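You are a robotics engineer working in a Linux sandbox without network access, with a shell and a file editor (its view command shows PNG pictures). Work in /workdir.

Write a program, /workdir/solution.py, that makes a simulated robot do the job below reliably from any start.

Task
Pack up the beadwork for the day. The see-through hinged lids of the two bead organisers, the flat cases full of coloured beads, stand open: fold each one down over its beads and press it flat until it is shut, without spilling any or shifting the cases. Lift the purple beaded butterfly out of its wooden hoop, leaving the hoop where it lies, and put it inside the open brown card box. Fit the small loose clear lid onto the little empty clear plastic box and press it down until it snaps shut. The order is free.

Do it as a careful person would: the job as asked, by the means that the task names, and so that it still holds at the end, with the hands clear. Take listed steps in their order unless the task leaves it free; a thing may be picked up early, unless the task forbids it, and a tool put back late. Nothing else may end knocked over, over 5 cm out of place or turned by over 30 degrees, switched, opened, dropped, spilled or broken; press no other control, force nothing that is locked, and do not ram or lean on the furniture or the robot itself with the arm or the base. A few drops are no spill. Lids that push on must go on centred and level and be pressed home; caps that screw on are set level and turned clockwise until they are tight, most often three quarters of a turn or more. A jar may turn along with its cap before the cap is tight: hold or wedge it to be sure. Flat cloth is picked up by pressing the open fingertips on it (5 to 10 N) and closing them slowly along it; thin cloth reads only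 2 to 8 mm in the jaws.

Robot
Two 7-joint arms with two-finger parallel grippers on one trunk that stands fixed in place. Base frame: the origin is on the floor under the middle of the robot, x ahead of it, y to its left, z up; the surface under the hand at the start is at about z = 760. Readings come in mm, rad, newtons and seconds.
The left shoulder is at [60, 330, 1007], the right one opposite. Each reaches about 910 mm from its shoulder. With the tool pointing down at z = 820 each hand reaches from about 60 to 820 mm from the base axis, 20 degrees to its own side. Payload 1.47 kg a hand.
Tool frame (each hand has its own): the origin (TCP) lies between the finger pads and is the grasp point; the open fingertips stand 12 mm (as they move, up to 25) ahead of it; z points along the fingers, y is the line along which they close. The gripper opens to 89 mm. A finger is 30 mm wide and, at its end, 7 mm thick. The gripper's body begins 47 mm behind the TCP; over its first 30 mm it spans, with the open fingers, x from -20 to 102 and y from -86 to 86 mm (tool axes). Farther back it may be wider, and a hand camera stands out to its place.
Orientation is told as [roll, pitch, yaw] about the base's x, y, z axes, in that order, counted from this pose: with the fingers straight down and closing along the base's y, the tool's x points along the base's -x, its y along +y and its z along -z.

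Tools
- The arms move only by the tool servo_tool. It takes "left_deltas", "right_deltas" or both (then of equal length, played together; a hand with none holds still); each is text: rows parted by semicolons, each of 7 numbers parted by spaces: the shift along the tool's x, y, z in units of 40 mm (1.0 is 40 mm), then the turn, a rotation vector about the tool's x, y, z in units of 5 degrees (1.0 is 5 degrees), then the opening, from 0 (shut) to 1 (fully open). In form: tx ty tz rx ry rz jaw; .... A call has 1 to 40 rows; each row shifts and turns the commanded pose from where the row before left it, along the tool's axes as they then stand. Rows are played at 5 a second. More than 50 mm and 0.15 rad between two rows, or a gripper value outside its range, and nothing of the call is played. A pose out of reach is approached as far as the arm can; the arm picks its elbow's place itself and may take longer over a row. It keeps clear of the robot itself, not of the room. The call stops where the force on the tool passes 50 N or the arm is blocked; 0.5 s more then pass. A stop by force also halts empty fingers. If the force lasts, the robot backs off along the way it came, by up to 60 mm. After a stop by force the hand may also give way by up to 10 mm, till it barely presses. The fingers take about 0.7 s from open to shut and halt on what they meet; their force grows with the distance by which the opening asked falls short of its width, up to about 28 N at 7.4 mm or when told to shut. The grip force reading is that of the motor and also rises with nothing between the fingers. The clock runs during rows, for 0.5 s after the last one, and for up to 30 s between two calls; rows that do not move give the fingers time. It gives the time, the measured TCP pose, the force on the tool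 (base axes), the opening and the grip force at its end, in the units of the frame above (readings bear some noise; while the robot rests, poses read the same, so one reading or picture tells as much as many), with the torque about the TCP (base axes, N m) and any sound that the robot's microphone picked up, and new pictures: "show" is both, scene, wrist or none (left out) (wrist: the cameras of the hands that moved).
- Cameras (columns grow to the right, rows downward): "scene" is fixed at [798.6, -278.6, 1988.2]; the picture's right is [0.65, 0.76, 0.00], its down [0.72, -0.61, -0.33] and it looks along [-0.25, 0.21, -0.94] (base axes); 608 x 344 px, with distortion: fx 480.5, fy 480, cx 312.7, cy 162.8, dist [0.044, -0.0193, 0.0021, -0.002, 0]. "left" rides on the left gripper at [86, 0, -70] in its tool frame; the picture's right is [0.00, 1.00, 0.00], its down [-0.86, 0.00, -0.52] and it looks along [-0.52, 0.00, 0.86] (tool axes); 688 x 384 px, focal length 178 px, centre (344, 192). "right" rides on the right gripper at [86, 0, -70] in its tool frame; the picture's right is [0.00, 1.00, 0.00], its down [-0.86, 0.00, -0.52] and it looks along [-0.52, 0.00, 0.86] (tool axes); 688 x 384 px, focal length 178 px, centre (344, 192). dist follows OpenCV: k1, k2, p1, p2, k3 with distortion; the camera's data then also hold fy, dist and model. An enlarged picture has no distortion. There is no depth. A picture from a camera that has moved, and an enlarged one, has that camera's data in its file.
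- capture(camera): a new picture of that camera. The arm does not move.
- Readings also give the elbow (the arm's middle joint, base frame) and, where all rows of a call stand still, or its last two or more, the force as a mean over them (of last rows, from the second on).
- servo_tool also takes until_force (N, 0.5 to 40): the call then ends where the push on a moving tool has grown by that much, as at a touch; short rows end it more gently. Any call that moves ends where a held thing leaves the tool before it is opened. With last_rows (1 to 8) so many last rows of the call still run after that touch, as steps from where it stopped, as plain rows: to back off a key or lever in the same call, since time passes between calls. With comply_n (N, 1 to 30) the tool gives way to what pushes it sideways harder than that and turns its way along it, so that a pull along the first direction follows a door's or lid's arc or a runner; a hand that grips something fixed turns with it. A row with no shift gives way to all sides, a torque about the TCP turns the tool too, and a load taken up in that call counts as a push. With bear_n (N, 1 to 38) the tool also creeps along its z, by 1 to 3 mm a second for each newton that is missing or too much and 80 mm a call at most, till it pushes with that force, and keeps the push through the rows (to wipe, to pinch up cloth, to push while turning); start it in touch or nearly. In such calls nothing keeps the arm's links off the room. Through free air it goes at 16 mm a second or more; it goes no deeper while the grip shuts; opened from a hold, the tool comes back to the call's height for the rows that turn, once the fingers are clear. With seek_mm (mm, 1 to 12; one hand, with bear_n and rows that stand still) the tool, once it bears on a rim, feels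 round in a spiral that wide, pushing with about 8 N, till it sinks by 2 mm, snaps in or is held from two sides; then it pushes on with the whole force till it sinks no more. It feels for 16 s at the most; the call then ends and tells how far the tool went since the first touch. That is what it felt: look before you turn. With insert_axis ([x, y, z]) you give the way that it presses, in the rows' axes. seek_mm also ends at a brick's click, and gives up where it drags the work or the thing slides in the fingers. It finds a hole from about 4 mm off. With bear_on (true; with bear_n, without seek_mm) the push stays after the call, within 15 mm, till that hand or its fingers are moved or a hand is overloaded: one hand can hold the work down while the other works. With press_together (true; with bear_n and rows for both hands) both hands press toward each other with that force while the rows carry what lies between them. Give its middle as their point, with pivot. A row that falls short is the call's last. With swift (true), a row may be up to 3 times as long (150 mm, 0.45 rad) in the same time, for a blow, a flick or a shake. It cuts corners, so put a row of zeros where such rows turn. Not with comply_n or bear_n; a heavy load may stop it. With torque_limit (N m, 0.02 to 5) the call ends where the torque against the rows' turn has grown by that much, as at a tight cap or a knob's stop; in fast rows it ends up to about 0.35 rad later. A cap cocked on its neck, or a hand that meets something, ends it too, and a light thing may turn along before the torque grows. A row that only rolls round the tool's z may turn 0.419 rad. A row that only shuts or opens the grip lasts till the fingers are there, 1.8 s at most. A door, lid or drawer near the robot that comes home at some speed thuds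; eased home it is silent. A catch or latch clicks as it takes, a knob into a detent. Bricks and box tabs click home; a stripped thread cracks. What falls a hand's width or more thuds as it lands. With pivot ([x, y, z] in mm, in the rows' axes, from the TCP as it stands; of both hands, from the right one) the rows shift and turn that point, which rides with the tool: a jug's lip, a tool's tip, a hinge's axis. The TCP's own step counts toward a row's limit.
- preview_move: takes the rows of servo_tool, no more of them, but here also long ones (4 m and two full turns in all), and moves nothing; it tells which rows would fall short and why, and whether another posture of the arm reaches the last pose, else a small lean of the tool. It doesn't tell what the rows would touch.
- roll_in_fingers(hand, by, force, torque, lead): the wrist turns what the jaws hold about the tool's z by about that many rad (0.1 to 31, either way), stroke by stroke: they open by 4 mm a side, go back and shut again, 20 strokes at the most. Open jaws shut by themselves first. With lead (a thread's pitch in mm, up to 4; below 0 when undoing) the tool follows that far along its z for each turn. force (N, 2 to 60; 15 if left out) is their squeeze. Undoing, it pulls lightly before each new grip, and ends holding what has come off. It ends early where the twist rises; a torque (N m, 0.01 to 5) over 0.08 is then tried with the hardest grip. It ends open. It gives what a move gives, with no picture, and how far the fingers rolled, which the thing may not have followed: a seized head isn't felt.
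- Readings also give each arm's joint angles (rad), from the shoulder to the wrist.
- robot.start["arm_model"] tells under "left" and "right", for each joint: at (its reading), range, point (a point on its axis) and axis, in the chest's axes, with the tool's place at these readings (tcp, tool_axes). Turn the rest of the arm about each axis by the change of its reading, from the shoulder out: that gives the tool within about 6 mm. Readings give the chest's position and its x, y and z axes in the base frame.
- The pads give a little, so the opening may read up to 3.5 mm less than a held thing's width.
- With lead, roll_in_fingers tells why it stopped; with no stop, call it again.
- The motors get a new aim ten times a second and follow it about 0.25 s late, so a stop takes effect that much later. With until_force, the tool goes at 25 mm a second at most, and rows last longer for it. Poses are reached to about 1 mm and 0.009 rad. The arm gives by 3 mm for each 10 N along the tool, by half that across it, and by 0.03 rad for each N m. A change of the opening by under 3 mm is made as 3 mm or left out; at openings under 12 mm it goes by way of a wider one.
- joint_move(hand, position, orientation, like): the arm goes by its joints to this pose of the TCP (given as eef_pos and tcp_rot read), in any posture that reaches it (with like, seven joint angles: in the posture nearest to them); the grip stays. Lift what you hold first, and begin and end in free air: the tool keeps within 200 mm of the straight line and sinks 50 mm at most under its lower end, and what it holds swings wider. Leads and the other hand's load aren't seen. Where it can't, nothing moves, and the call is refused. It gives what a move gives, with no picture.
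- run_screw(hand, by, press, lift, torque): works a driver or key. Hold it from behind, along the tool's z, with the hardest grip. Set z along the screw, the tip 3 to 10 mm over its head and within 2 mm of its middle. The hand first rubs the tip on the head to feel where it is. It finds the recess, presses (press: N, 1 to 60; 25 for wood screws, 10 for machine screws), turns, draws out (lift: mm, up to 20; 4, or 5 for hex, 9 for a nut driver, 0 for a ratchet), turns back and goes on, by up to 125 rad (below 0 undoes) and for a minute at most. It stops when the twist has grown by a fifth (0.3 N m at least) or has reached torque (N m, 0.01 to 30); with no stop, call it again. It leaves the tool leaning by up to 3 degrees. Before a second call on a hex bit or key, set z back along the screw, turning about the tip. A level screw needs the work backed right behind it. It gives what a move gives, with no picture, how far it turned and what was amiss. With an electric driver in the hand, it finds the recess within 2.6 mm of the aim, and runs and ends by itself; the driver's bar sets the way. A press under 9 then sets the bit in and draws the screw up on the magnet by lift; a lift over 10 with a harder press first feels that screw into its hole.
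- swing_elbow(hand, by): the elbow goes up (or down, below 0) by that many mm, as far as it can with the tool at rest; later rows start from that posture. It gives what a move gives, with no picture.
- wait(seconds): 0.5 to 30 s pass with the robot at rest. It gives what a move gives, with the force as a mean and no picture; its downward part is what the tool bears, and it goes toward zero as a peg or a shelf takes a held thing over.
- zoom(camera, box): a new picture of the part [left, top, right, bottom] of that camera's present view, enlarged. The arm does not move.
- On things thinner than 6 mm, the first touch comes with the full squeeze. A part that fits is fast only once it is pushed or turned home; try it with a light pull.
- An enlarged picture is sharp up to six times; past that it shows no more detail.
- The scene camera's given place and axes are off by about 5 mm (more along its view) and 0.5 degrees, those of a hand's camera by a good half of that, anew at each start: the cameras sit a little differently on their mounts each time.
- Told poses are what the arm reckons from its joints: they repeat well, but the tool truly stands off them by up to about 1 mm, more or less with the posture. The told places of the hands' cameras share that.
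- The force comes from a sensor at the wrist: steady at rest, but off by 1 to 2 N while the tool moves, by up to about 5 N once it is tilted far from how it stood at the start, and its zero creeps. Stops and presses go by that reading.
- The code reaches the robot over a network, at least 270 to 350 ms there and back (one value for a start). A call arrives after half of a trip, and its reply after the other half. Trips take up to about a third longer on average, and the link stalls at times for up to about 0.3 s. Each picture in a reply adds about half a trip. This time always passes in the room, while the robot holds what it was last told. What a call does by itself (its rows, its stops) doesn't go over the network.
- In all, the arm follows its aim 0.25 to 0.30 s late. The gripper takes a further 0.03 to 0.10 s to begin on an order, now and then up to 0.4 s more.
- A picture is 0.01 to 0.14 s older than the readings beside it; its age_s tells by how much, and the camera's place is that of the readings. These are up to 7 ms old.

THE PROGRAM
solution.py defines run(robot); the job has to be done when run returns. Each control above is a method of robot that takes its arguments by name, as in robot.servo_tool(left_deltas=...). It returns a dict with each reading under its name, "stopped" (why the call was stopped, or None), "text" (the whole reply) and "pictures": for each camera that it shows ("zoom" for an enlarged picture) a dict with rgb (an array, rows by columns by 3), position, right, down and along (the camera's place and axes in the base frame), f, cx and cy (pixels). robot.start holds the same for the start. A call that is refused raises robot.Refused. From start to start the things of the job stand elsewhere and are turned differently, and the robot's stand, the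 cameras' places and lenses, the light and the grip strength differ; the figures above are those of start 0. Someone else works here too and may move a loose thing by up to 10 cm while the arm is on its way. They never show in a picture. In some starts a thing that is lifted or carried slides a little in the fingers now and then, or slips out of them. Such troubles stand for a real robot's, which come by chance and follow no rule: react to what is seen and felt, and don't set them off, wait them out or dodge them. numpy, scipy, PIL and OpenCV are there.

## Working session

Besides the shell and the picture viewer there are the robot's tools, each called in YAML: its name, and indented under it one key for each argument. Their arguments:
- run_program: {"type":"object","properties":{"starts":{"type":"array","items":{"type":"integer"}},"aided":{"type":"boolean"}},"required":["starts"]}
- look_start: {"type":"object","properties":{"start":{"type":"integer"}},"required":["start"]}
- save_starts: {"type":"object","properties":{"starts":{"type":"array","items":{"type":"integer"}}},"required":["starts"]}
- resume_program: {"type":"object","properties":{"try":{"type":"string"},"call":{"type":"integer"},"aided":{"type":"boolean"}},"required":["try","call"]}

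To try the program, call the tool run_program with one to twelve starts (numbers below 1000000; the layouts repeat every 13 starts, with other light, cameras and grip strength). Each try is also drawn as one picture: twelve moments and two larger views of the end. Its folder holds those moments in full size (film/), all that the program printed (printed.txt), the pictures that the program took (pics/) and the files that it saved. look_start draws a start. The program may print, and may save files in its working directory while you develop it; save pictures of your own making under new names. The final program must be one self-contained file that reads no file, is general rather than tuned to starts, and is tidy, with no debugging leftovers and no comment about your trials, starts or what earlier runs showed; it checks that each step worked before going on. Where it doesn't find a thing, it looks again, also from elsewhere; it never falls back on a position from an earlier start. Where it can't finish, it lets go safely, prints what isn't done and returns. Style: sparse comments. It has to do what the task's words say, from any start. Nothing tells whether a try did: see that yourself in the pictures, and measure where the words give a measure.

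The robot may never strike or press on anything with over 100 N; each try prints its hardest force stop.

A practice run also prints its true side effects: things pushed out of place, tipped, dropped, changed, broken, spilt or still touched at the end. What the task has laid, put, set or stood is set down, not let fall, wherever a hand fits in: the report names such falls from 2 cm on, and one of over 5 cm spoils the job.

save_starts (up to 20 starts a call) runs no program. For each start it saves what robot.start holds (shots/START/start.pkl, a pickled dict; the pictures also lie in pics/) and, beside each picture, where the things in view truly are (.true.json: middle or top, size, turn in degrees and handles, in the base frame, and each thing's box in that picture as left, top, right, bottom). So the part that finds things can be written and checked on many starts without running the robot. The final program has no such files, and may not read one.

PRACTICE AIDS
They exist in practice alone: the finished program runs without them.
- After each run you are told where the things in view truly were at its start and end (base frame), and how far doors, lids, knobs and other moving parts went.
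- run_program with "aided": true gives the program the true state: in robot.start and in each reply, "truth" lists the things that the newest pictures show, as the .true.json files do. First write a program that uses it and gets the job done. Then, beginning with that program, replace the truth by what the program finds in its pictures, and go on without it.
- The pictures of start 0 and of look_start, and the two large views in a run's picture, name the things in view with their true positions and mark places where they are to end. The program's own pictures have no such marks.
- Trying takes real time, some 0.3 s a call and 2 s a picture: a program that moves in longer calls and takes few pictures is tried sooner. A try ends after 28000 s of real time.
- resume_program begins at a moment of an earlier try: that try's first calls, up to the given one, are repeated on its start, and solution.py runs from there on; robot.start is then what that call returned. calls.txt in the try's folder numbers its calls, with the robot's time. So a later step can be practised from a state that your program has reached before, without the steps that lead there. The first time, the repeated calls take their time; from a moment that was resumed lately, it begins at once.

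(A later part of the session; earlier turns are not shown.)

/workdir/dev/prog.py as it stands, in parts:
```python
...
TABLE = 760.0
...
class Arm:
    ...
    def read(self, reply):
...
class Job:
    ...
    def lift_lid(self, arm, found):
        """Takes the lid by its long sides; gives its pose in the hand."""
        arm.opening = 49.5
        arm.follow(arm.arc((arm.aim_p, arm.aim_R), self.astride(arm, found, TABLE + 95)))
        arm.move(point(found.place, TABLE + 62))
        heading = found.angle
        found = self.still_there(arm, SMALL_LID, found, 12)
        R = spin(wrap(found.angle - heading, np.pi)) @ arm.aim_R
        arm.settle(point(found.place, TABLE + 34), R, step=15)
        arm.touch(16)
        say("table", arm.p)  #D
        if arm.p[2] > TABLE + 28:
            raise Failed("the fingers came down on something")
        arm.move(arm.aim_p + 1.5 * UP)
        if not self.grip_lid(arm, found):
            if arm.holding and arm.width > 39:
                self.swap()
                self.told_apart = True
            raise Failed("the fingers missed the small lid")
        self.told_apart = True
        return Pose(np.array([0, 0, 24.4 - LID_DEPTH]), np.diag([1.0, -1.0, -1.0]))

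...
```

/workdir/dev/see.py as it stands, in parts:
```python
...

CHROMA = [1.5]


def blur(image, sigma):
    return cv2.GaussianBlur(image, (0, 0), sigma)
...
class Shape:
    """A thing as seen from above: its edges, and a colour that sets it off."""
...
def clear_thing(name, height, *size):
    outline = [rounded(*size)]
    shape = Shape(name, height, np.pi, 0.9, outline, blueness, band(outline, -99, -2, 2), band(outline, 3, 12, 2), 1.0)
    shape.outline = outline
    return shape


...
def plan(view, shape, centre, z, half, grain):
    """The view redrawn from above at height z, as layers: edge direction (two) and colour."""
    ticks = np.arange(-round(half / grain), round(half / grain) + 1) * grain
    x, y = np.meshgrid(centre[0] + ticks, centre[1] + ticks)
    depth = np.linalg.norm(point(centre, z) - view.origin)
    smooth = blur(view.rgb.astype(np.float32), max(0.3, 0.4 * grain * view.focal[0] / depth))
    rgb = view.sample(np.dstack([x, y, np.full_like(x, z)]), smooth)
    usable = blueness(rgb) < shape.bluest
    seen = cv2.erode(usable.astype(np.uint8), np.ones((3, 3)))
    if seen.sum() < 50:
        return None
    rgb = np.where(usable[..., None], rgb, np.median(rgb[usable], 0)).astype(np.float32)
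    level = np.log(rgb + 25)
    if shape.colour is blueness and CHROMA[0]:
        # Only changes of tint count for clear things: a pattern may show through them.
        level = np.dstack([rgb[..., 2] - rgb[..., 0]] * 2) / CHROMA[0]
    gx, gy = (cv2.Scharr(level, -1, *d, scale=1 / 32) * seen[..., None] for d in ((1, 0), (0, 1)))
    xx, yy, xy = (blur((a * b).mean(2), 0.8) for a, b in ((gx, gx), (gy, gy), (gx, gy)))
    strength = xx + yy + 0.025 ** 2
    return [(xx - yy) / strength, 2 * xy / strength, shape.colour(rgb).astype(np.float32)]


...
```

```bash
cd /workdir && cat dev/core.py dev/fine.py; cat dev/mk.sh dev/final.py dev/inj_l.py
```

```text
"""Packs up the beadwork: shuts both organisers, boxes the butterfly, snaps the small lid on."""
from contextlib import suppress
from functools import partial
from itertools import product

import cv2
import numpy as np
from scipy.ndimage import gaussian_filter1d, map_coordinates
from scipy.optimize import least_squares, minimize
from scipy.spatial.transform import Rotation

UP = np.array([0.0, 0.0, 1.0])
FLIP = np.diag([-1.0, 1.0, -1.0])
TABLE = 760.0
CRUISE = TABLE + 220
WORKSPACE = np.array([580.0, 30.0])
TRIES = 10
rad = np.radians
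import pickle  #D
LOG = []  #D
np.set_printoptions(precision=1, suppress=True, linewidth=200)  #D
DBG = []  #D
JOINTS = []  #D
def say(*a): DBG.append(" ".join(str(v) for v in [len(LOG) - 1, *["%.2f" % v if isinstance(v, (float, np.floating)) else v for v in a]]))  #D
def show(p): return np.r_[p.p, np.degrees(Rotation.from_matrix(p.R).as_euler("xyz"))]  #D


class Failed(Exception):
    pass


# ---------------------------------------------------------------- geometry

def turn(vector):
    return Rotation.from_rotvec(vector).as_matrix()


def spin(angle):
    return turn(angle * UP)


def toward(angle):
    return np.array([np.cos(angle), np.sin(angle), 0.0])


def bearing(vector):
    return np.arctan2(vector[1], vector[0])


def wrap(angle, period=2 * np.pi):
    return (angle + period / 2) % period - period / 2


def gap(a, b):
    return np.hypot(a[0] - b[0], a[1] - b[1])


def point(xy, z):
    return np.array([xy[0], xy[1], z], float)


def tool(heading, lean=0.0):
    """Fingers down, camera on the side of heading, fingertips leaning that way."""
    return spin(heading) @ turn([0, -lean, 0]) @ spin(np.pi) @ FLIP


def tip_length(opening):
    return np.interp(opening, [0, 22, 40, 53, 67, 89], [24.8, 25.5, 24.2, 22.6, 19.5, 12.2])


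# ---------------------------------------------------------------- pictures

class View:
    """A picture and the camera that took it."""

    def __init__(self, picture, origin=None, axes=None):
        self.rgb = picture["rgb"]
        self.origin = np.array(picture["position"], float) if origin is None else origin
        self.axes = np.array([picture[k] for k in ("right", "down", "along")], float) if axes is None else axes
        self.focal = np.array([picture["f"], picture.get("fy", picture["f"])], float)
        self.centre = np.array([picture["cx"], picture["cy"]], float)
        self.dist = picture.get("dist")

    def project(self, points):
        d = (np.asarray(points, float) - self.origin) @ self.axes.T
        depth = np.maximum(d[..., 2], 1e-3)
        x, y = d[..., 0] / depth, d[..., 1] / depth
        if self.dist is not None:
            k1, k2, p1, p2, k3 = self.dist
            r2 = np.minimum(x * x + y * y, 2.0)
            k = 1 + r2 * (k1 + r2 * (k2 + r2 * k3))
            x, y = (x * k + 2 * p1 * x * y + p2 * (r2 + 2 * x * x),
                    y * k + 2 * p2 * x * y + p1 * (r2 + 2 * y * y))
        return np.stack([x, y], -1) * self.focal + self.centre

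    def sample(self, points, image=None):
        """Values of the picture at these places; NaN outside it."""
        image = self.rgb.astype(np.float32) if image is None else image
        uv = np.clip(self.project(points) - 0.5, -9, 9999).astype(np.float32)
        return cv2.remap(image, uv[..., 0], uv[..., 1], cv2.INTER_LINEAR,
                         borderMode=cv2.BORDER_CONSTANT, borderValue=(np.nan,) * 4)


def enlarge(robot, camera, view, points):
    """Zooms on the part of the view that holds these places."""
    size = np.array(view.rgb.shape[1::-1], float)
    uv = np.clip(view.project(points), 0, size)
    low, high = uv.min(0), uv.max(0)
    half = size / 2 * np.clip(((high - low) / size).max(), 1 / 6, 1)
    middle = np.clip((low + high) / 2, half, size - half)
    box = np.round(np.r_[middle - half, middle + half]).astype(int).tolist()
    return robot.zoom(camera=camera, box=box)["pictures"]["zoom"]


def square(centre, half):
    return np.asarray(centre) + half * np.array([[1, 1, 0], [1, -1, 0], [-1, -1, 0], [-1, 1, 0]])


# ---------------------------------------------------------------- arms

class Arm:
    def __init__(self, robot, side):
        self.robot, self.side = robot, side
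        self.sign = 1 if side == "left" else -1
        self.shoulder = np.add(robot.start["chest position"], robot.start["arm_model"][side]["point"][0])
        self.opening, self.snapped, self.balks, self.source = 89.0, False, 0, None
        self.read(robot.start)
        self.resync()
        self.lens = View(robot.start["pictures"][side])
        self.mount = self.R.T @ (self.lens.origin - self.p)
        self.mount_axes = self.lens.axes @ self.R
        self.calibrated = self.parked = False

    def read(self, reply):
        self.reply = reply
        self.p = np.array(reply[self.side + "_eef_pos"], float)
        self.R = Rotation.from_euler("xyz", reply[self.side + "_tcp_rot"]).as_matrix() @ FLIP
        self.width = reply[self.side + "_width"]
        self.joints = np.array(reply[self.side + "_joint angles"])
        self.holding = reply[self.side + "_gripper_force"] > 3 and self.width > 4
        JOINTS.append((len(LOG) - 1, self.side, self.p, self.R, self.joints, reply["time_s"], self.width, reply[self.side + "_gripper_force"]))  #D
        self.snapped |= "snap" in str(reply.get("heard"))
        if reply.get("heard"): say("heard", reply["heard"])  #D

    def resync(self):
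        self.aim_p, self.aim_R = self.p.copy(), self.R.copy()

    def outward(self, place):
        return bearing(place - self.shoulder)

    def away(self, place):
        return gap(place, self.shoulder)

    def reaches(self, p, R, margin=10.0):
        v = p - 247 * R[:, 2] - self.shoulder
        along = v @ R[:, 2]
        return np.hypot(np.linalg.norm(v - along * R[:, 2]) - 76, along) <= 640 - margin

    def within_reach(self, p, R, margin=10.0):
        for _ in range(200):
            if self.reaches(p, R, margin):
                break
            p = p - 3 * toward(self.outward(p))
        return p, R

    def rows(self, way, step, angle):
        p, R, rows = self.aim_p, self.aim_R, []
        for goal, goal_R in way:
            twist = Rotation.from_matrix(R.T @ goal_R).as_rotvec()
            n = max(1, int(np.ceil(max(np.linalg.norm(goal - p) / step, np.linalg.norm(twist) / angle))))
            for _ in range(n):
                rows.append([*(R.T @ (goal - p) / n / 40), *(np.degrees(twist / n) / 5), self.opening / 89])
                R = R @ turn(twist / n)
            p = np.array(goal, float)
        return rows, p, R

    def text(self, rows):
        return {self.side + "_deltas": "; ".join(" ".join("%.5f" % v for v in row) for row in rows)}

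    def follow(self, way, step=45.0, angle=0.14, **options):
        """Goes through these poses; tells whether something stopped it on the way."""
        self.parked = False
        rows, self.aim_p, self.aim_R = self.rows(way, step, angle)
        for i in range(0, len(rows), 40):
            self.read(self.robot.servo_tool(**self.text(rows[i:i + 40]), **options))
            if self.reply["stopped"] or "out of reach" in self.reply["text"]:
                if "as much as" not in self.reply["text"]: say("STOP", self.side, self.reply["stopped"], self.p, [l[:200] for l in self.reply["text"].split("\n") if "out of reach" in l])  #D
                self.resync()
                return bool(self.reply["stopped"])
        return False

    def move(self, p, R=None, **options):
        return self.follow([(p, self.aim_R if R is None else R)], **options)

    def settle(self, p, R, **options):
        """Moves, then takes out what the arm fell short by."""
        for _ in range(3):
            self.move(p, R, **options)
            self.rest()
            self.aim_p = self.p.copy()
            if np.linalg.norm(self.p - p) < 0.45:
                return

    def rest(self):
        for _ in range(4):
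            before = self.p
            self.read(self.robot.wait(seconds=0.5))
            if np.linalg.norm(self.p - before) < 0.4:
                return

    def touch(self, depth, force=1.5, step=0.7, direction=-UP):
        """Pushes on until the force has grown that much; tells whether it did."""
        return self.move(self.aim_p + depth * direction, step=step, until_force=force)

    def grip(self, opening, stages=1):
        rows = [[0] * 6 + [w / 89] for w in np.linspace(self.opening, opening, stages + 1)[1:]]
        self.opening = opening
        self.read(self.robot.servo_tool(**self.text(rows + rows[-1:])))

    def arc(self, start, end):
        """A way round the shoulder that does not wind up the wrist."""
        ends = []
        for p, R in (start, end):
            out, heading = self.outward(p), bearing(R[:, 0])
            slant = Rotation.from_matrix(tool(heading).T @ R).as_rotvec()
            ends.append(np.r_[self.away(p), out, p[2], wrap(heading - out), slant])
        change = np.abs(ends[1] - ends[0])
        return [self.within_reach(point(self.shoulder + r * toward(out), z), tool(out + heading) @ turn(slant), 3)
                for r, out, z, heading, *slant in np.linspace(*ends, 2 + int(change[1] / 0.3 + change[3] / 0.5))]

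    def route(self, p, R):
        """Up, across above everything, and down to the pose."""
        start = self.within_reach(point(self.aim_p, max(self.aim_p[2], CRUISE)), self.aim_R)
        end = self.within_reach(point(p, max(p[2], CRUISE)), R)
        return self.arc(start, end) + [(p, R)]

    def can(self, way):
        rows = self.rows(way, 400, 1.0)[0]
        reply = self.robot.preview_move(**self.text(rows[:40]))
        if self.side + " hand would fall short" in reply: say("cannot", self.side, way[-1][0], reply["text"][:300])  #D
        return self.side + " hand would fall short" not in reply

    def posture(self, p, R):
        """Roughly the joint angles that reach the pose with the elbow up."""
        out = self.outward(p - 247 * R[:, 2])
        return [-self.sign * out, 0, 0, 2.0, 0, 1.2, self.sign * wrap(bearing(R[:, 0]) - out)]

    def wound(self):
        return abs(self.joints[0] - self.posture(self.p, self.R)[0]) > 0.9 and abs(self.joints[1]) > 0.2

    def swing(self, p, R):
        """Goes by the joints to high above the pose, which unwinds the arm."""
        z = max(p[2], CRUISE + 60)
        self.move(*self.within_reach(point(self.aim_p, max(self.aim_p[2], z)), self.aim_R))
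        p, R = self.within_reach(point(p, z), R, 25)
        angles = Rotation.from_matrix(R @ FLIP).as_euler("xyz")
        say("swing", self.side, self.p, self.joints, p)  #D
        with suppress(self.robot.Refused):
            self.read(self.robot.joint_move(hand=self.side, position=p.tolist(), orientation=angles.tolist(),
                                            like=[float(a) for a in self.posture(p, R)]))
        say("swung", self.p, self.joints)  #D
        self.resync()

    def travel(self, p, R, unwind=False):
        for unwind in (unwind or self.wound(), True):
            if unwind:
                self.swing(p, R)
            self.follow(self.route(p, R))
            if np.linalg.norm(self.p - p) < 15:
                return
        self.balks += 1
        raise Failed("the %s hand did not get there" % self.side)

    def park(self, unwind=False):
        if not self.parked:
            p = point([260, 580 * self.sign], TABLE + 360)
            self.travel(p, tool(self.outward(p)), unwind)
            self.parked = True

    def look(self, points):
        """An enlarged picture of these places from the hand's camera."""
        self.rest()
        self.lens.origin, self.lens.axes = self.p + self.R @ self.mount, self.mount_axes @ self.R.T
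        view = View(enlarge(self.robot, self.side, self.lens, points), self.lens.origin, self.lens.axes)
        LOG.append(dict(view.__dict__, p=self.p, R=self.R, w=self.width, side=self.side))  #D
        return view

    def over(self, place, height):
        """A pose that holds the camera above the place."""
        heading, away = self.outward(place), self.away(place)
        R = tool(heading, rad(np.clip((away - 330) / 6, 0, 31)))
        return self.within_reach(place + height * UP - R @ self.mount + toward(heading) * max(0, 340 - away), R)

    def beside(self, place, height):
        """A pose from which the camera sees the place aslant, without the lamps' glare."""
        heading, away = self.outward(place), self.away(place)
        return self.within_reach(place + height * UP + toward(heading) * max(0, 290 - away), tool(heading))

    def calibrate(self):
        """Corrects the camera's mount by where it shows the dark fingers against the table."""
        self.calibrated, self.opening = True, 50
        brightest, best = 0, (0.8, self.mount, self.mount_axes)
        for x, y in ((580, 420), (560, 250), (520, 60), (640, 340)):
            place = point([x, y * self.sign], CRUISE)
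            self.travel(place, tool(self.outward(place)))
            self.rest()
            view = self.look(Pose(self.p, self.R).at([[15, 41, 31], [15, -41, 31], [-15, 0, 13]]))
            view.rgb = brightest = np.maximum(brightest, view.rgb)
            seen, share = fit_fingers(view, Pose(self.p, self.R), self.width)
            say("calibrate", self.side, share, self.R.T @ (seen.p - self.p))  #D
            if share > best[0]:
                best = share, seen.R.T @ (view.origin - seen.p), view.axes @ seen.R
            if share > 0.85:
                break
        _, self.mount, self.mount_axes = best


# ---------------------------------------------------------------- fitting outlines closely

def fit_edges(views, layer, model, guess, spread, searches, contrast):
    """Moves a model's edges onto the steps where the layer falls off outward.

    model(x, view) gives points, outward normals and tangents. Returns x and the share of points that fit.
    """
    x, guess = np.array(guess, float), np.array(guess, float)
    images = [layer(blur(v.rgb.astype(np.float32), 0.7)).astype(np.float32) for v in views]
    for search in searches:
        offsets, width = np.arange(-search - 1, search + 1.01, 0.1), 2 + search
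        goals = []
        for view, image in zip(views, images):
            points, normals, tangents = model(x, view)
            profile = view.sample(points[:, None] + offsets[:, None] * normals[:, None], image)
            fall = np.nan_to_num(-gaussian_filter1d(profile, width, axis=1, order=1))[:, 10:-10] * width * 2.5
            best = fall.argmax(1)
            good = (fall.max(1) > contrast) & (best > 0) & (best < fall.shape[1] - 1)
            pixels = view.project(points + offsets[10 + best, None] * normals)
            run = view.project(points + tangents) - view.project(points)
            across = run[:, ::-1] * [1, -1] / np.linalg.norm(run, axis=1, keepdims=True)
            scale = np.linalg.norm(points - view.origin, axis=1) / view.focal[0]
            goals.append((view, pixels, across * scale[:, None], good))

        def gaps(x):
            return np.concatenate([((v.project(model(x, v)[0]) - pixels) * across).sum(1)[good]
                                   for v, pixels, across, good in goals])

        def residuals(x):
            g = gaps(x) / (0.2 * search)
            return np.r_[np.sign(g) * np.sqrt(np.log1p(g * g)) * 0.5, (x - guess) / spread]

        x = least_squares(residuals, x, x_scale=spread).x
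    return x, (np.abs(gaps(x)) < 0.5 * searches[-1]).sum() / sum(len(g[3]) for g in goals)


class Pose:
    def __init__(self, p, R):
        self.p, self.R = p, R

    def at(self, points):
        return self.p + np.asarray(points, float) @ self.R.T

    def moved(self, x):
        """Shifted by x[:3] mm and turned by x[3:] degrees, along its own axes."""
        return Pose(self.at(x[:3]), self.R @ turn(rad(x[3:])))

    def local(self, other):
        return Pose(self.R.T @ (other.p - self.p), self.R.T @ other.R)

    def hand(self, held):
        """Where a hand must be for what it holds to have this pose."""
        R = self.R @ held.R.T
        return self.p - R @ held.p, R


def fit_flat(views, layer, outlines, pose, spread, searches, contrast, keep=None):
    """The pose of a flat thing from its outline, which blur may swell a little."""
    points, normals = (np.c_[a, np.zeros(len(a))] for a in along(outlines, 1.2))
    if keep:
        kept = keep(points, normals)
        points, normals = points[kept], normals[kept]

    def model(x, _):
        new = pose.moved(x[:6])
        return new.at(points + x[6] * normals), normals @ new.R.T, np.cross(UP, normals) @ new.R.T

    x, share = fit_edges(views, layer, model, np.zeros(7), np.r_[spread, 0.3], searches, contrast)
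    return pose.moved(x[:6]), share


def finger_edges(opening):
    tip, half = tip_length(opening) - 1.9, opening / 2
    edges = []
    for s in (1, -1):
        edges += [((15.3, s * (half + t), tip), (0, 0, 1), (0, 1, 0)) for t in np.linspace(3, 6, 10)]
        edges += [((15.3, s * (half + 7.3), tip - t), (0, s, 0), (0, 0, 1)) for t in np.linspace(3, 14, 14)]
        edges += [((t, s * half, tip), (0, -s, 0), (1, 0, 0)) for t in np.linspace(-9, 9, 14)]
    return [np.array(a, float) for a in zip(*edges)]


def fit_fingers(view, hand, opening):
    """Where the fingers truly are, as the view shows them."""
    points, normals, tangents = finger_edges(opening)
    pivot = (view.origin - hand.p) @ hand.R
    camera = Pose(view.origin, hand.R)

    def model(x, _):
        new = camera.moved(x)
        return new.at(points - pivot), normals @ new.R.T, tangents @ new.R.T

    x, share = fit_edges([view], darkness, model, np.zeros(6), np.array([3, 3, 3, 0.3, 0.3, 0.3]),
                         (7, 4, 2, 0.8, 0.5), 0.2)
    seen = camera.moved(x)
    return Pose(seen.at(-pivot), seen.R), share


def fit_butterfly(views, pose, spread):
    def purple(rgb):
        return np.clip(np.log((rgb[..., 2] + 14) / (rgb[..., 1] + 14)), 0, 0.6)

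    return fit_flat(views, purple, WINGS, pose, spread, (7, 4, 2.5, 1.6), 0.1)


def fit_rim(view, shape, pose, spread=(3, 3, 0.2, 0.1, 0.1, 3), unhidden=None):
    """The top outline of a small clear thing, by the stretches that its walls do not blur."""
    def bluer(rgb):
        return (rgb[..., 2] - rgb[..., 0]) / 130

    def keep(points, normals):
        behind = ((view.origin - pose.at(points)) * (normals @ pose.R.T)).sum(1) < 0
        return behind & unhidden(points) if unhidden else behind

    return fit_flat([view], bluer, shape.outline, pose, spread, (4, 2, 1, 0.6), 0.06, keep)


def opacity(view, pose):
    """How much bluer the middle of a small clear thing is than its surroundings."""
    def level(size):
        ring = along([rounded(*size)], 2)[0]
        return np.log(np.nanmedian(view.sample(pose.at(np.c_[ring, np.zeros(len(ring))])[None])[..., 2]) + 12)

    return level((24, 16, 4)) - level((84, 74, 20))


def clutter(view, pose):
    """How uneven the brown of a box's floor is."""
    floor = np.c_[CARD_BOX.less, np.full(len(CARD_BOX.less), -33.0)]
    hue = blueness(view.sample(pose.at([floor, floor + [3, 3, 0]])))
    steps = np.abs(hue[1] - hue[0])[(hue < CARD_BOX.bluest).all(0)]
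    return np.median(steps) if len(steps) > 60 else 0.0


def closing_direction(view, shape, found):
    """Away from the long side that bears the hinge's knuckles."""
    def light(d, middle):
        us = np.add.outer([middle, -middle], np.arange(-5.0, 6)).reshape(-1, 1)
        return -np.nanmean(darkness(view.sample(np.array(
            [found.place + us * toward(found.angle) - (shape.width / 2 + v) * d for v in (2, 2.5, 3)]))))

    def evidence(d):
        return light(d, shape.knuckle) - (light(d, shape.knuckle - 22) + light(d, shape.knuckle + 22)) / 2

    sides = toward(found.angle + np.pi / 2), toward(found.angle - np.pi / 2)
    say("knuckles", *[evidence(d) for d in sides], sides[0])  #D
    return max(sides, key=lambda d: np.nan_to_num(evidence(d)) + 0.1 * d[0])
cd /workdir; cat dev/core.py dev/see.py dev/fine.py dev/job.py > dev/prog.py; cp dev/prog.py solution.py; python3 -m pyflakes solution.py 2>/dev/null; python3 -c "import solution"
import re
s=open('/workdir/dev/prog.py').read()
s='\n'.join(l for l in s.split('\n') if not l.rstrip().endswith('#D'))
s=s.replace("def run(robot):\n        Job","def run(robot):\n    Job")
s=re.sub(r'\n{4,}','\n\n\n',s).rstrip()+'\n'
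open('/workdir/solution.py','w').write(s)


_cap = Job.cap_box
_rng = np.random.default_rng()
_first = [True]


def cap(self):
    if _first[0]:
        arm, box, lid = self.find_box_and_lid()
        home = lid.place.copy()
        self.lift_lid(arm, lid)
        _first[0] = False
        a = _rng.uniform(-0.7, 0.7)
        d = _rng.uniform(45, 100) * toward(a)
        p, R, lift = arm.source
        arm.source = p + d + 4 * UP, spin(_rng.uniform(-0.4, 0.4)) @ R, lift
        say("INJ lid to", p + d)
        self.let_go()
        self.lid_home, self.told_apart = None, False
        self.known[SMALL_LID].place = home
    _cap(self)


Job.cap_box = cap
ONLY[:] = ["organiser", "small lid"]
```

```bash
cd /workdir && python3 - <<'E'
s=open('dev/see.py').read()
s=s.replace("CHROMA = [1.5]\n\n\n","")
old=s[s.index("    level = np.log(rgb + 25)\n"):s.index("    gx, gy = (cv2.Scharr")]
new='''    # Only changes of tint count for a clear thing, as a pattern may show through it.
    level = np.dstack([rgb[..., 2] - rgb[..., 0]] * 2) / 40 if shape.colour is blueness else np.log(rgb + 25)
'''
s=s.replace(old,new)
s=s.replace("Shape(name, height, np.pi, 0.9, outline","Shape(name, height, np.pi, 0.88, outline")
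open('dev/see.py','w').write(s)
j=open('dev/job.py').read()
j=j.replace("if arm.p[2] > TABLE + 28:","if arm.p[2] > TABLE + 31:")
open('dev/job.py','w').write(j)
E
sed -n 1,12p dev/see.py; grep -n "CHROMA" dev/core.py dev/see.py dev/fine.py dev/job.py; sh dev/mk.sh; cat dev/prog.py dev/inj_l.py > solution.py; cat dev/summ2.py; cat dev/inj.py; ls
```

```text
# ---------------------------------------------------------------- shapes of the things

def blur(image, sigma):
    return cv2.GaussianBlur(image, (0, 0), sigma)


def blueness(rgb):
    return np.log((rgb[..., 2] + 12) / (rgb[..., 0] + 12))


import sys,glob,re
for d in sorted(glob.glob(f'/workdir/runs/{sys.argv[1]}_*'),key=lambda s:int(s.split('start')[1])):
    print('==',d[-12:])
    for l in open(d+'/dbg.txt'):
        if re.search(sys.argv[2],l): print('  ',l.rstrip()[:230])
import sys

_carry = Job.carry
_count = [0, None]
def carry(self, arm, shape, way, step=20.0):
    if arm.source is None or sys._getframe(1).f_code.co_name not in ('cap_box','box_butterfly'): return _carry(self, arm, shape, way, step)
    if _count[1] is not arm.source: _count[:] = [0, arm.source]
    k = _count[0]; _count[0] += 1
    D = DROPS.get(shape.name, [])
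    if D and D[0][0] == k:
        f = D.pop(0)[1]
        rows = arm.rows(way, step if k == 1 else 4, 0.09)[0]
        n = max(1, round(f * len(rows)))
        rows = rows[:n] + [(r[:6] + [(arm.width + 14) / 89]) for r in (rows[n:n + 1] or [[0] * 7])]
        arm.read(self.robot.servo_tool(**arm.text(rows))); arm.resync()
        o = arm.opening; arm.opening = arm.width; arm.grip(o, 1)
        say("DROP", k, f, arm.p, arm.width)
        arm.look(square(point(arm.p + 15 * toward(bearing(arm.R[:, 0])), TABLE + 10), 60 if shape is SMALL_LID else 120)); say("DROPVIEW")
        way = [(arm.aim_p, arm.aim_R)]
    _carry(self, arm, shape, way, step)
Job.carry = carry
TRIES = 9
_find = Job.find
_lost = [0]
def find(self, shape, arm=None):
    try:
        return _find(self, shape, arm)
    except Failed as e:
        if "not to be seen" in str(e):
            _lost[0] += 1
            if _lost[0] >= 2: raise SystemError("lost")
        raise
Job.find = find
dev
pics
runs
shots
solution.py
start0
```

run_program:
  starts: [1,2,3,112]

```text
start 1: the program ran to its end; ended at 382 s after 194 calls; force stops 0; side effects: none; picture: runs/047_start1/film.png
truly, at the start (base frame, mm): cut bead organiser lid middle [659.0, -113.0, 831.0], turned to 91.0 degrees (shut 0.0, open 180.0); seed bead organiser lid middle [626.0, 189.0, 846.0], turned to 91.0 degrees (shut 0.0, open 180.0); beaded felt butterfly middle [778.0, 15.0, 777.0], turned -90.0 degrees; brown gift box top [302.0, 291.0, 761.0], turned -11.0 degrees; small findings box middle [335.0, -69.0, 769.0], turned -35.0 degrees; brown gift box middle [302.0, 291.0, 777.0], turned -11.0 degrees; small findings box lid middle [430.0, -160.0, 763.0], turned -90.0 degrees; tailor's chalk middle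 [562.0, -293.0, 763.0], turned -55.0 degrees
truly, at the end (base frame, mm): cut bead organiser lid middle [697.0, -73.0, 786.0], turned to -0.0 degrees (shut 0.0, open 180.0); seed bead organiser lid middle [679.0, 140.0, 786.0], turned to -0.0 degrees (shut 0.0, open 180.0); beaded felt butterfly middle [779.0, 15.0, 777.0], turned -90.0 degrees; brown gift box top [302.0, 291.0, 761.0], turned -11.0 degrees; small findings box middle [332.0, -70.0, 769.0], turned -35.0 degrees; spray bottle middle [385.0, -747.0, 870.0], turned 0.0 degrees; order card middle [245.0, -625.0, 760.0], turned -93.0 degrees; rubber stamp middle [255.0, -740.0, 799.0], turned -10.0 degrees; brown gift box lid middle [370.0, -630.0, 767.0], turned -90.0 degrees; lilac floss skein middle [306.0, 774.0, 768.0], turned -101.0 degrees; coral floss skein middle [495.0, 512.0, 767.0], turned -92.0 degrees; ink pad middle [249.0, -832.0, 766.0], turned -90.0 degrees; ink pad lid middle [323.0, -832.0, 762.0], turned to 180.0 degrees (shut 0.0, open 180.0); teal floss skein middle [519.0, 510.0, 767.0], turned -89.0 degrees
truly, parts that move: cut bead organiser lid turns from 0 (shut) to 180 (open) degrees: 91 at the start, -0 to 91 on the way, -0 at the end; seed bead organiser lid turns from 0 (shut) to 180 (open) degrees: 91 at the start, -0 to 91 on the way, -0 at the end; ink pad lid turns from 0 (shut) to 180 (open) degrees: 180 at the start, 180 to 180 on the way, 180 at the end; iron heat dial turns from 0 (shut) to 270 (open) degrees: 0 at the start, 0 to 0 on the way, 0 at the end; bead spinner power button slides from 0 (shut) to 2 (open) mm: -0 at the start, -0 to -0 on the way, -0 at the end; embroidery hoop thumbscrew turns from 0 (shut) to 1440 (open) degrees: -0 at the start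, -0 to -0 on the way, 0 at the end
Trying to snap the small lid on: the small lid is no longer where it was.
All done.

start 2: the program ran to its end; ended at 270 s after 139 calls; force stops 0; side effects: none; picture: runs/047_start2/film.png
truly, at the start (base frame, mm): cut bead organiser lid middle [659.0, -63.0, 831.0], turned to 91.0 degrees (shut 0.0, open 180.0); seed bead organiser lid middle [626.0, 239.0, 846.0], turned to 91.0 degrees (shut 0.0, open 180.0); beaded felt butterfly middle [778.0, 65.0, 777.0], turned -90.0 degrees; brown gift box top [377.0, 292.0, 761.0], turned -80.0 degrees; small findings box middle [336.0, -181.0, 769.0], turned -19.0 degrees; small findings box lid middle [430.0, -110.0, 763.0], turned -90.0 degrees; brown gift box middle [377.0, 292.0, 777.0], turned -80.0 degrees; tailor's chalk middle [562.0, -244.0, 763.0], turned -55.0 degrees; seed bead organiser middle [679.0, 190.0, 775.0], turned 47.0 degrees; black felt sheet middle [674.0, 102.0, 764.0], turned -90.0 degrees; cut bead organiser middle [698.0, -22.0, 775.0], turned 137.0 degrees
truly, at the end (base frame, mm): cut bead organiser lid middle [697.0, -23.0, 786.0], turned to -0.0 degrees (shut 0.0, open 180.0); seed bead organiser lid middle [679.0, 190.0, 786.0], turned to -0.0 degrees (shut 0.0, open 180.0); beaded felt butterfly middle [779.0, 65.0, 777.0], turned -90.0 degrees; brown gift box top [377.0, 292.0, 761.0], turned -80.0 degrees; small findings box middle [334.0, -182.0, 769.0], turned -19.0 degrees; spray bottle trigger middle [348.0, -697.0, 935.0], turned to -0.0 degrees (shut 0.0, open 20.0); spray bottle middle [385.0, -697.0, 870.0], turned 0.0 degrees; rubber stamp middle [255.0, -690.0, 799.0], turned -10.0 degrees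; order card middle [245.0, -575.0, 760.0], turned -93.0 degrees; brown gift box lid middle [370.0, -580.0, 767.0], turned -90.0 degrees; ink pad middle [249.0, -782.0, 766.0], turned -90.0 degrees; ink pad lid middle [323.0, -782.0, 762.0], turned to 180.0 degrees (shut 0.0, open 180.0); coral floss skein middle [495.0, 562.0, 767.0], turned -92.0 degrees; lilac floss skein middle [306.0, 824.0, 768.0], turned -101.0 degrees; teal floss skein middle [519.0, 560.0, 767.0], turned -89.0 degrees
truly, parts that move: cut bead organiser lid turns from 0 (shut) to 180 (open) degrees: 91 at the start, -0 to 91 on the way, -0 at the end; seed bead organiser lid turns from 0 (shut) to 180 (open) degrees: 91 at the start, -0 to 91 on the way, -0 at the end; ink pad lid turns from 0 (shut) to 180 (open) degrees: 180 at the start, 180 to 180 on the way, 180 at the end; iron heat dial turns from 0 (shut) to 270 (open) degrees: 0 at the start, 0 to 0 on the way, 0 at the end; hand vacuum power button slides from 0 (shut) to 2 (open) mm: -0 at the start, -0 to -0 on the way, -0 at the end; embroidery hoop thumbscrew turns from 0 (shut) to 1440 (open) degrees: -0 at the start, -0 to -0 on the way, 0 at the end; kitchen scale tare button slides from 0 (shut) to 2 (open) mm: -0 at the start, -0 to -0 on the way, -0 at the end; spray bottle trigger turns from 0 (shut) to 20 (open) degrees: -0 at the start, -0 to -0 on the way, -0 at the end
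All done.

start 3: the program ran to its end; ended at 451 s after 237 calls; force stops 0; side effects: none; picture: runs/047_start3/film.png
truly, at the start (base frame, mm): cut bead organiser lid middle [709.0, -163.0, 831.0], turned to 91.0 degrees (shut 0.0, open 180.0); seed bead organiser lid middle [676.0, 139.0, 846.0], turned to 91.0 degrees (shut 0.0, open 180.0); beaded felt butterfly middle [828.0, -35.0, 777.0], turned -90.0 degrees; brown gift box top [408.0, 25.0, 761.0], turned 169.0 degrees; small findings box middle [288.0, -244.0, 769.0], turned 39.0 degrees; small findings box lid middle [480.0, -210.0, 763.0], turned -90.0 degrees; brown gift box middle [408.0, 25.0, 777.0], turned 169.0 degrees; tailor's chalk middle [612.0, -344.0, 763.0], turned -55.0 degrees
truly, at the end (base frame, mm): cut bead organiser lid middle [747.0, -123.0, 786.0], turned to -0.0 degrees (shut 0.0, open 180.0); seed bead organiser lid middle [729.0, 90.0, 786.0], turned to -0.0 degrees (shut 0.0, open 180.0); beaded felt butterfly middle [829.0, -35.0, 777.0], turned -90.0 degrees; brown gift box top [408.0, 25.0, 761.0], turned 169.0 degrees; small findings box middle [288.0, -244.0, 769.0], turned 39.0 degrees; order card middle [295.0, -675.0, 760.0], turned -93.0 degrees; lilac floss skein middle [356.0, 724.0, 768.0], turned -101.0 degrees; rubber stamp middle [305.0, -790.0, 799.0], turned -10.0 degrees; brown gift box lid middle [420.0, -680.0, 767.0], turned -90.0 degrees; spray bottle middle [435.0, -797.0, 870.0], turned 0.0 degrees
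truly, parts that move: cut bead organiser lid turns from 0 (shut) to 180 (open) degrees: 91 at the start, -0 to 91 on the way, -0 at the end; seed bead organiser lid turns from 0 (shut) to 180 (open) degrees: 91 at the start, -0 to 91 on the way, -0 at the end; iron heat dial turns from 0 (shut) to 270 (open) degrees: 0 at the start, 0 to 0 on the way, 0 at the end; embroidery hoop thumbscrew turns from 0 (shut) to 1440 (open) degrees: -0 at the start, -0 to -0 on the way, 0 at the end; light box power button slides from 0 (shut) to 2 (open) mm: -0 at the start, -0 to -0 on the way, -0 at the end; small hoop thumbscrew turns from 0 (shut) to 1440 (open) degrees: 0 at the start, 0 to 0 on the way, 0 at the end
Trying to snap the small lid on: the small lid is no longer where it was.
Trying to snap the small lid on: the small lid is no longer where it was.
Trying to snap the small lid on: the small lid is no longer where it was.
Trying to snap the small lid on: the small lid is no longer where it was.
Trying to snap the small lid on: the small lid is no longer where it was.
Trying to snap the small lid on: the small lid is no longer where it was.
Trying to snap the small lid on: the small lid is no longer where it was.
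Trying to snap the small lid on: the small lid is no longer where it was.
Trying to snap the small lid on: the small lid is no longer where it was.
Trying to snap the small lid on: the small lid is no longer where it was.
Not done: snap the small lid on

start 112: the program ran to its end; ended at 283 s after 136 calls; force stops 0; side effects: none; picture: runs/047_start112/film.png
truly, at the start (base frame, mm): cut bead organiser lid middle [659.0, -63.0, 831.0], turned to 91.0 degrees (shut 0.0, open 180.0); seed bead organiser lid middle [626.0, 239.0, 846.0], turned to 91.0 degrees (shut 0.0, open 180.0); beaded felt butterfly middle [778.0, 65.0, 777.0], turned -90.0 degrees; brown gift box top [363.0, 282.0, 761.0], turned -126.0 degrees; small findings box middle [246.0, -23.0, 769.0], turned 45.0 degrees; spray bottle trigger middle [348.0, -697.0, 935.0], turned to -0.0 degrees (shut 0.0, open 20.0); spray bottle middle [385.0, -697.0, 870.0], turned 0.0 degrees; brown gift box lid middle [370.0, -580.0, 767.0], turned -90.0 degrees; brown gift box middle [363.0, 282.0, 777.0], turned -126.0 degrees; rubber stamp middle [255.0, -690.0, 799.0], turned -10.0 degrees; order card middle [245.0, -575.0, 760.0], turned -93.0 degrees; iron heat dial middle [665.0, -620.0, 844.0], turned to 0.0 degrees (shut 0.0, open 270.0); ink pad lid middle [323.0, -782.0, 762.0], turned to 180.0 degrees (shut 0.0, open 180.0); ink pad middle [249.0, -782.0, 766.0], turned -90.0 degrees; iron middle [650.0, -620.0, 841.0], turned 0.0 degrees; seed bead organiser middle [679.0, 190.0, 775.0], turned 47.0 degrees
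truly, at the end (base frame, mm): cut bead organiser lid middle [697.0, -23.0, 786.0], turned to -0.0 degrees (shut 0.0, open 180.0); seed bead organiser lid middle [679.0, 190.0, 786.0], turned to -0.0 degrees (shut 0.0, open 180.0); beaded felt butterfly middle [779.0, 65.0, 777.0], turned -90.0 degrees; brown gift box top [363.0, 282.0, 761.0], turned -126.0 degrees; small findings box middle [247.0, -26.0, 769.0], turned 45.0 degrees; spray bottle trigger middle [348.0, -697.0, 935.0], turned to -0.0 degrees (shut 0.0, open 20.0); spray bottle middle [385.0, -697.0, 870.0], turned 0.0 degrees; rubber stamp middle [255.0, -690.0, 799.0], turned -10.0 degrees; order card middle [245.0, -575.0, 760.0], turned -93.0 degrees; brown gift box lid middle [370.0, -580.0, 767.0], turned -90.0 degrees; ink pad middle [249.0, -782.0, 766.0], turned -90.0 degrees; ink pad lid middle [323.0, -782.0, 762.0], turned to 180.0 degrees (shut 0.0, open 180.0); coral floss skein middle [495.0, 562.0, 767.0], turned -92.0 degrees; lilac floss skein middle [306.0, 824.0, 768.0], turned -101.0 degrees; teal floss skein middle [519.0, 560.0, 767.0], turned -89.0 degrees
truly, parts that move: cut bead organiser lid turns from 0 (shut) to 180 (open) degrees: 91 at the start, -0 to 91 on the way, -0 at the end; seed bead organiser lid turns from 0 (shut) to 180 (open) degrees: 91 at the start, -0 to 91 on the way, -0 at the end; spray bottle trigger turns from 0 (shut) to 20 (open) degrees: -0 at the start, -0 to -0 on the way, -0 at the end; iron heat dial turns from 0 (shut) to 270 (open) degrees: 0 at the start, 0 to 0 on the way, 0 at the end; ink pad lid turns from 0 (shut) to 180 (open) degrees: 180 at the start, 180 to 180 on the way, 180 at the end; bead spinner power button slides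 from 0 (shut) to 2 (open) mm: -0 at the start, -0 to -0 on the way, -0 at the end; embroidery hoop thumbscrew turns from 0 (shut) to 1440 (open) degrees: -0 at the start, -0 to -0 on the way, 0 at the end
All done.
```

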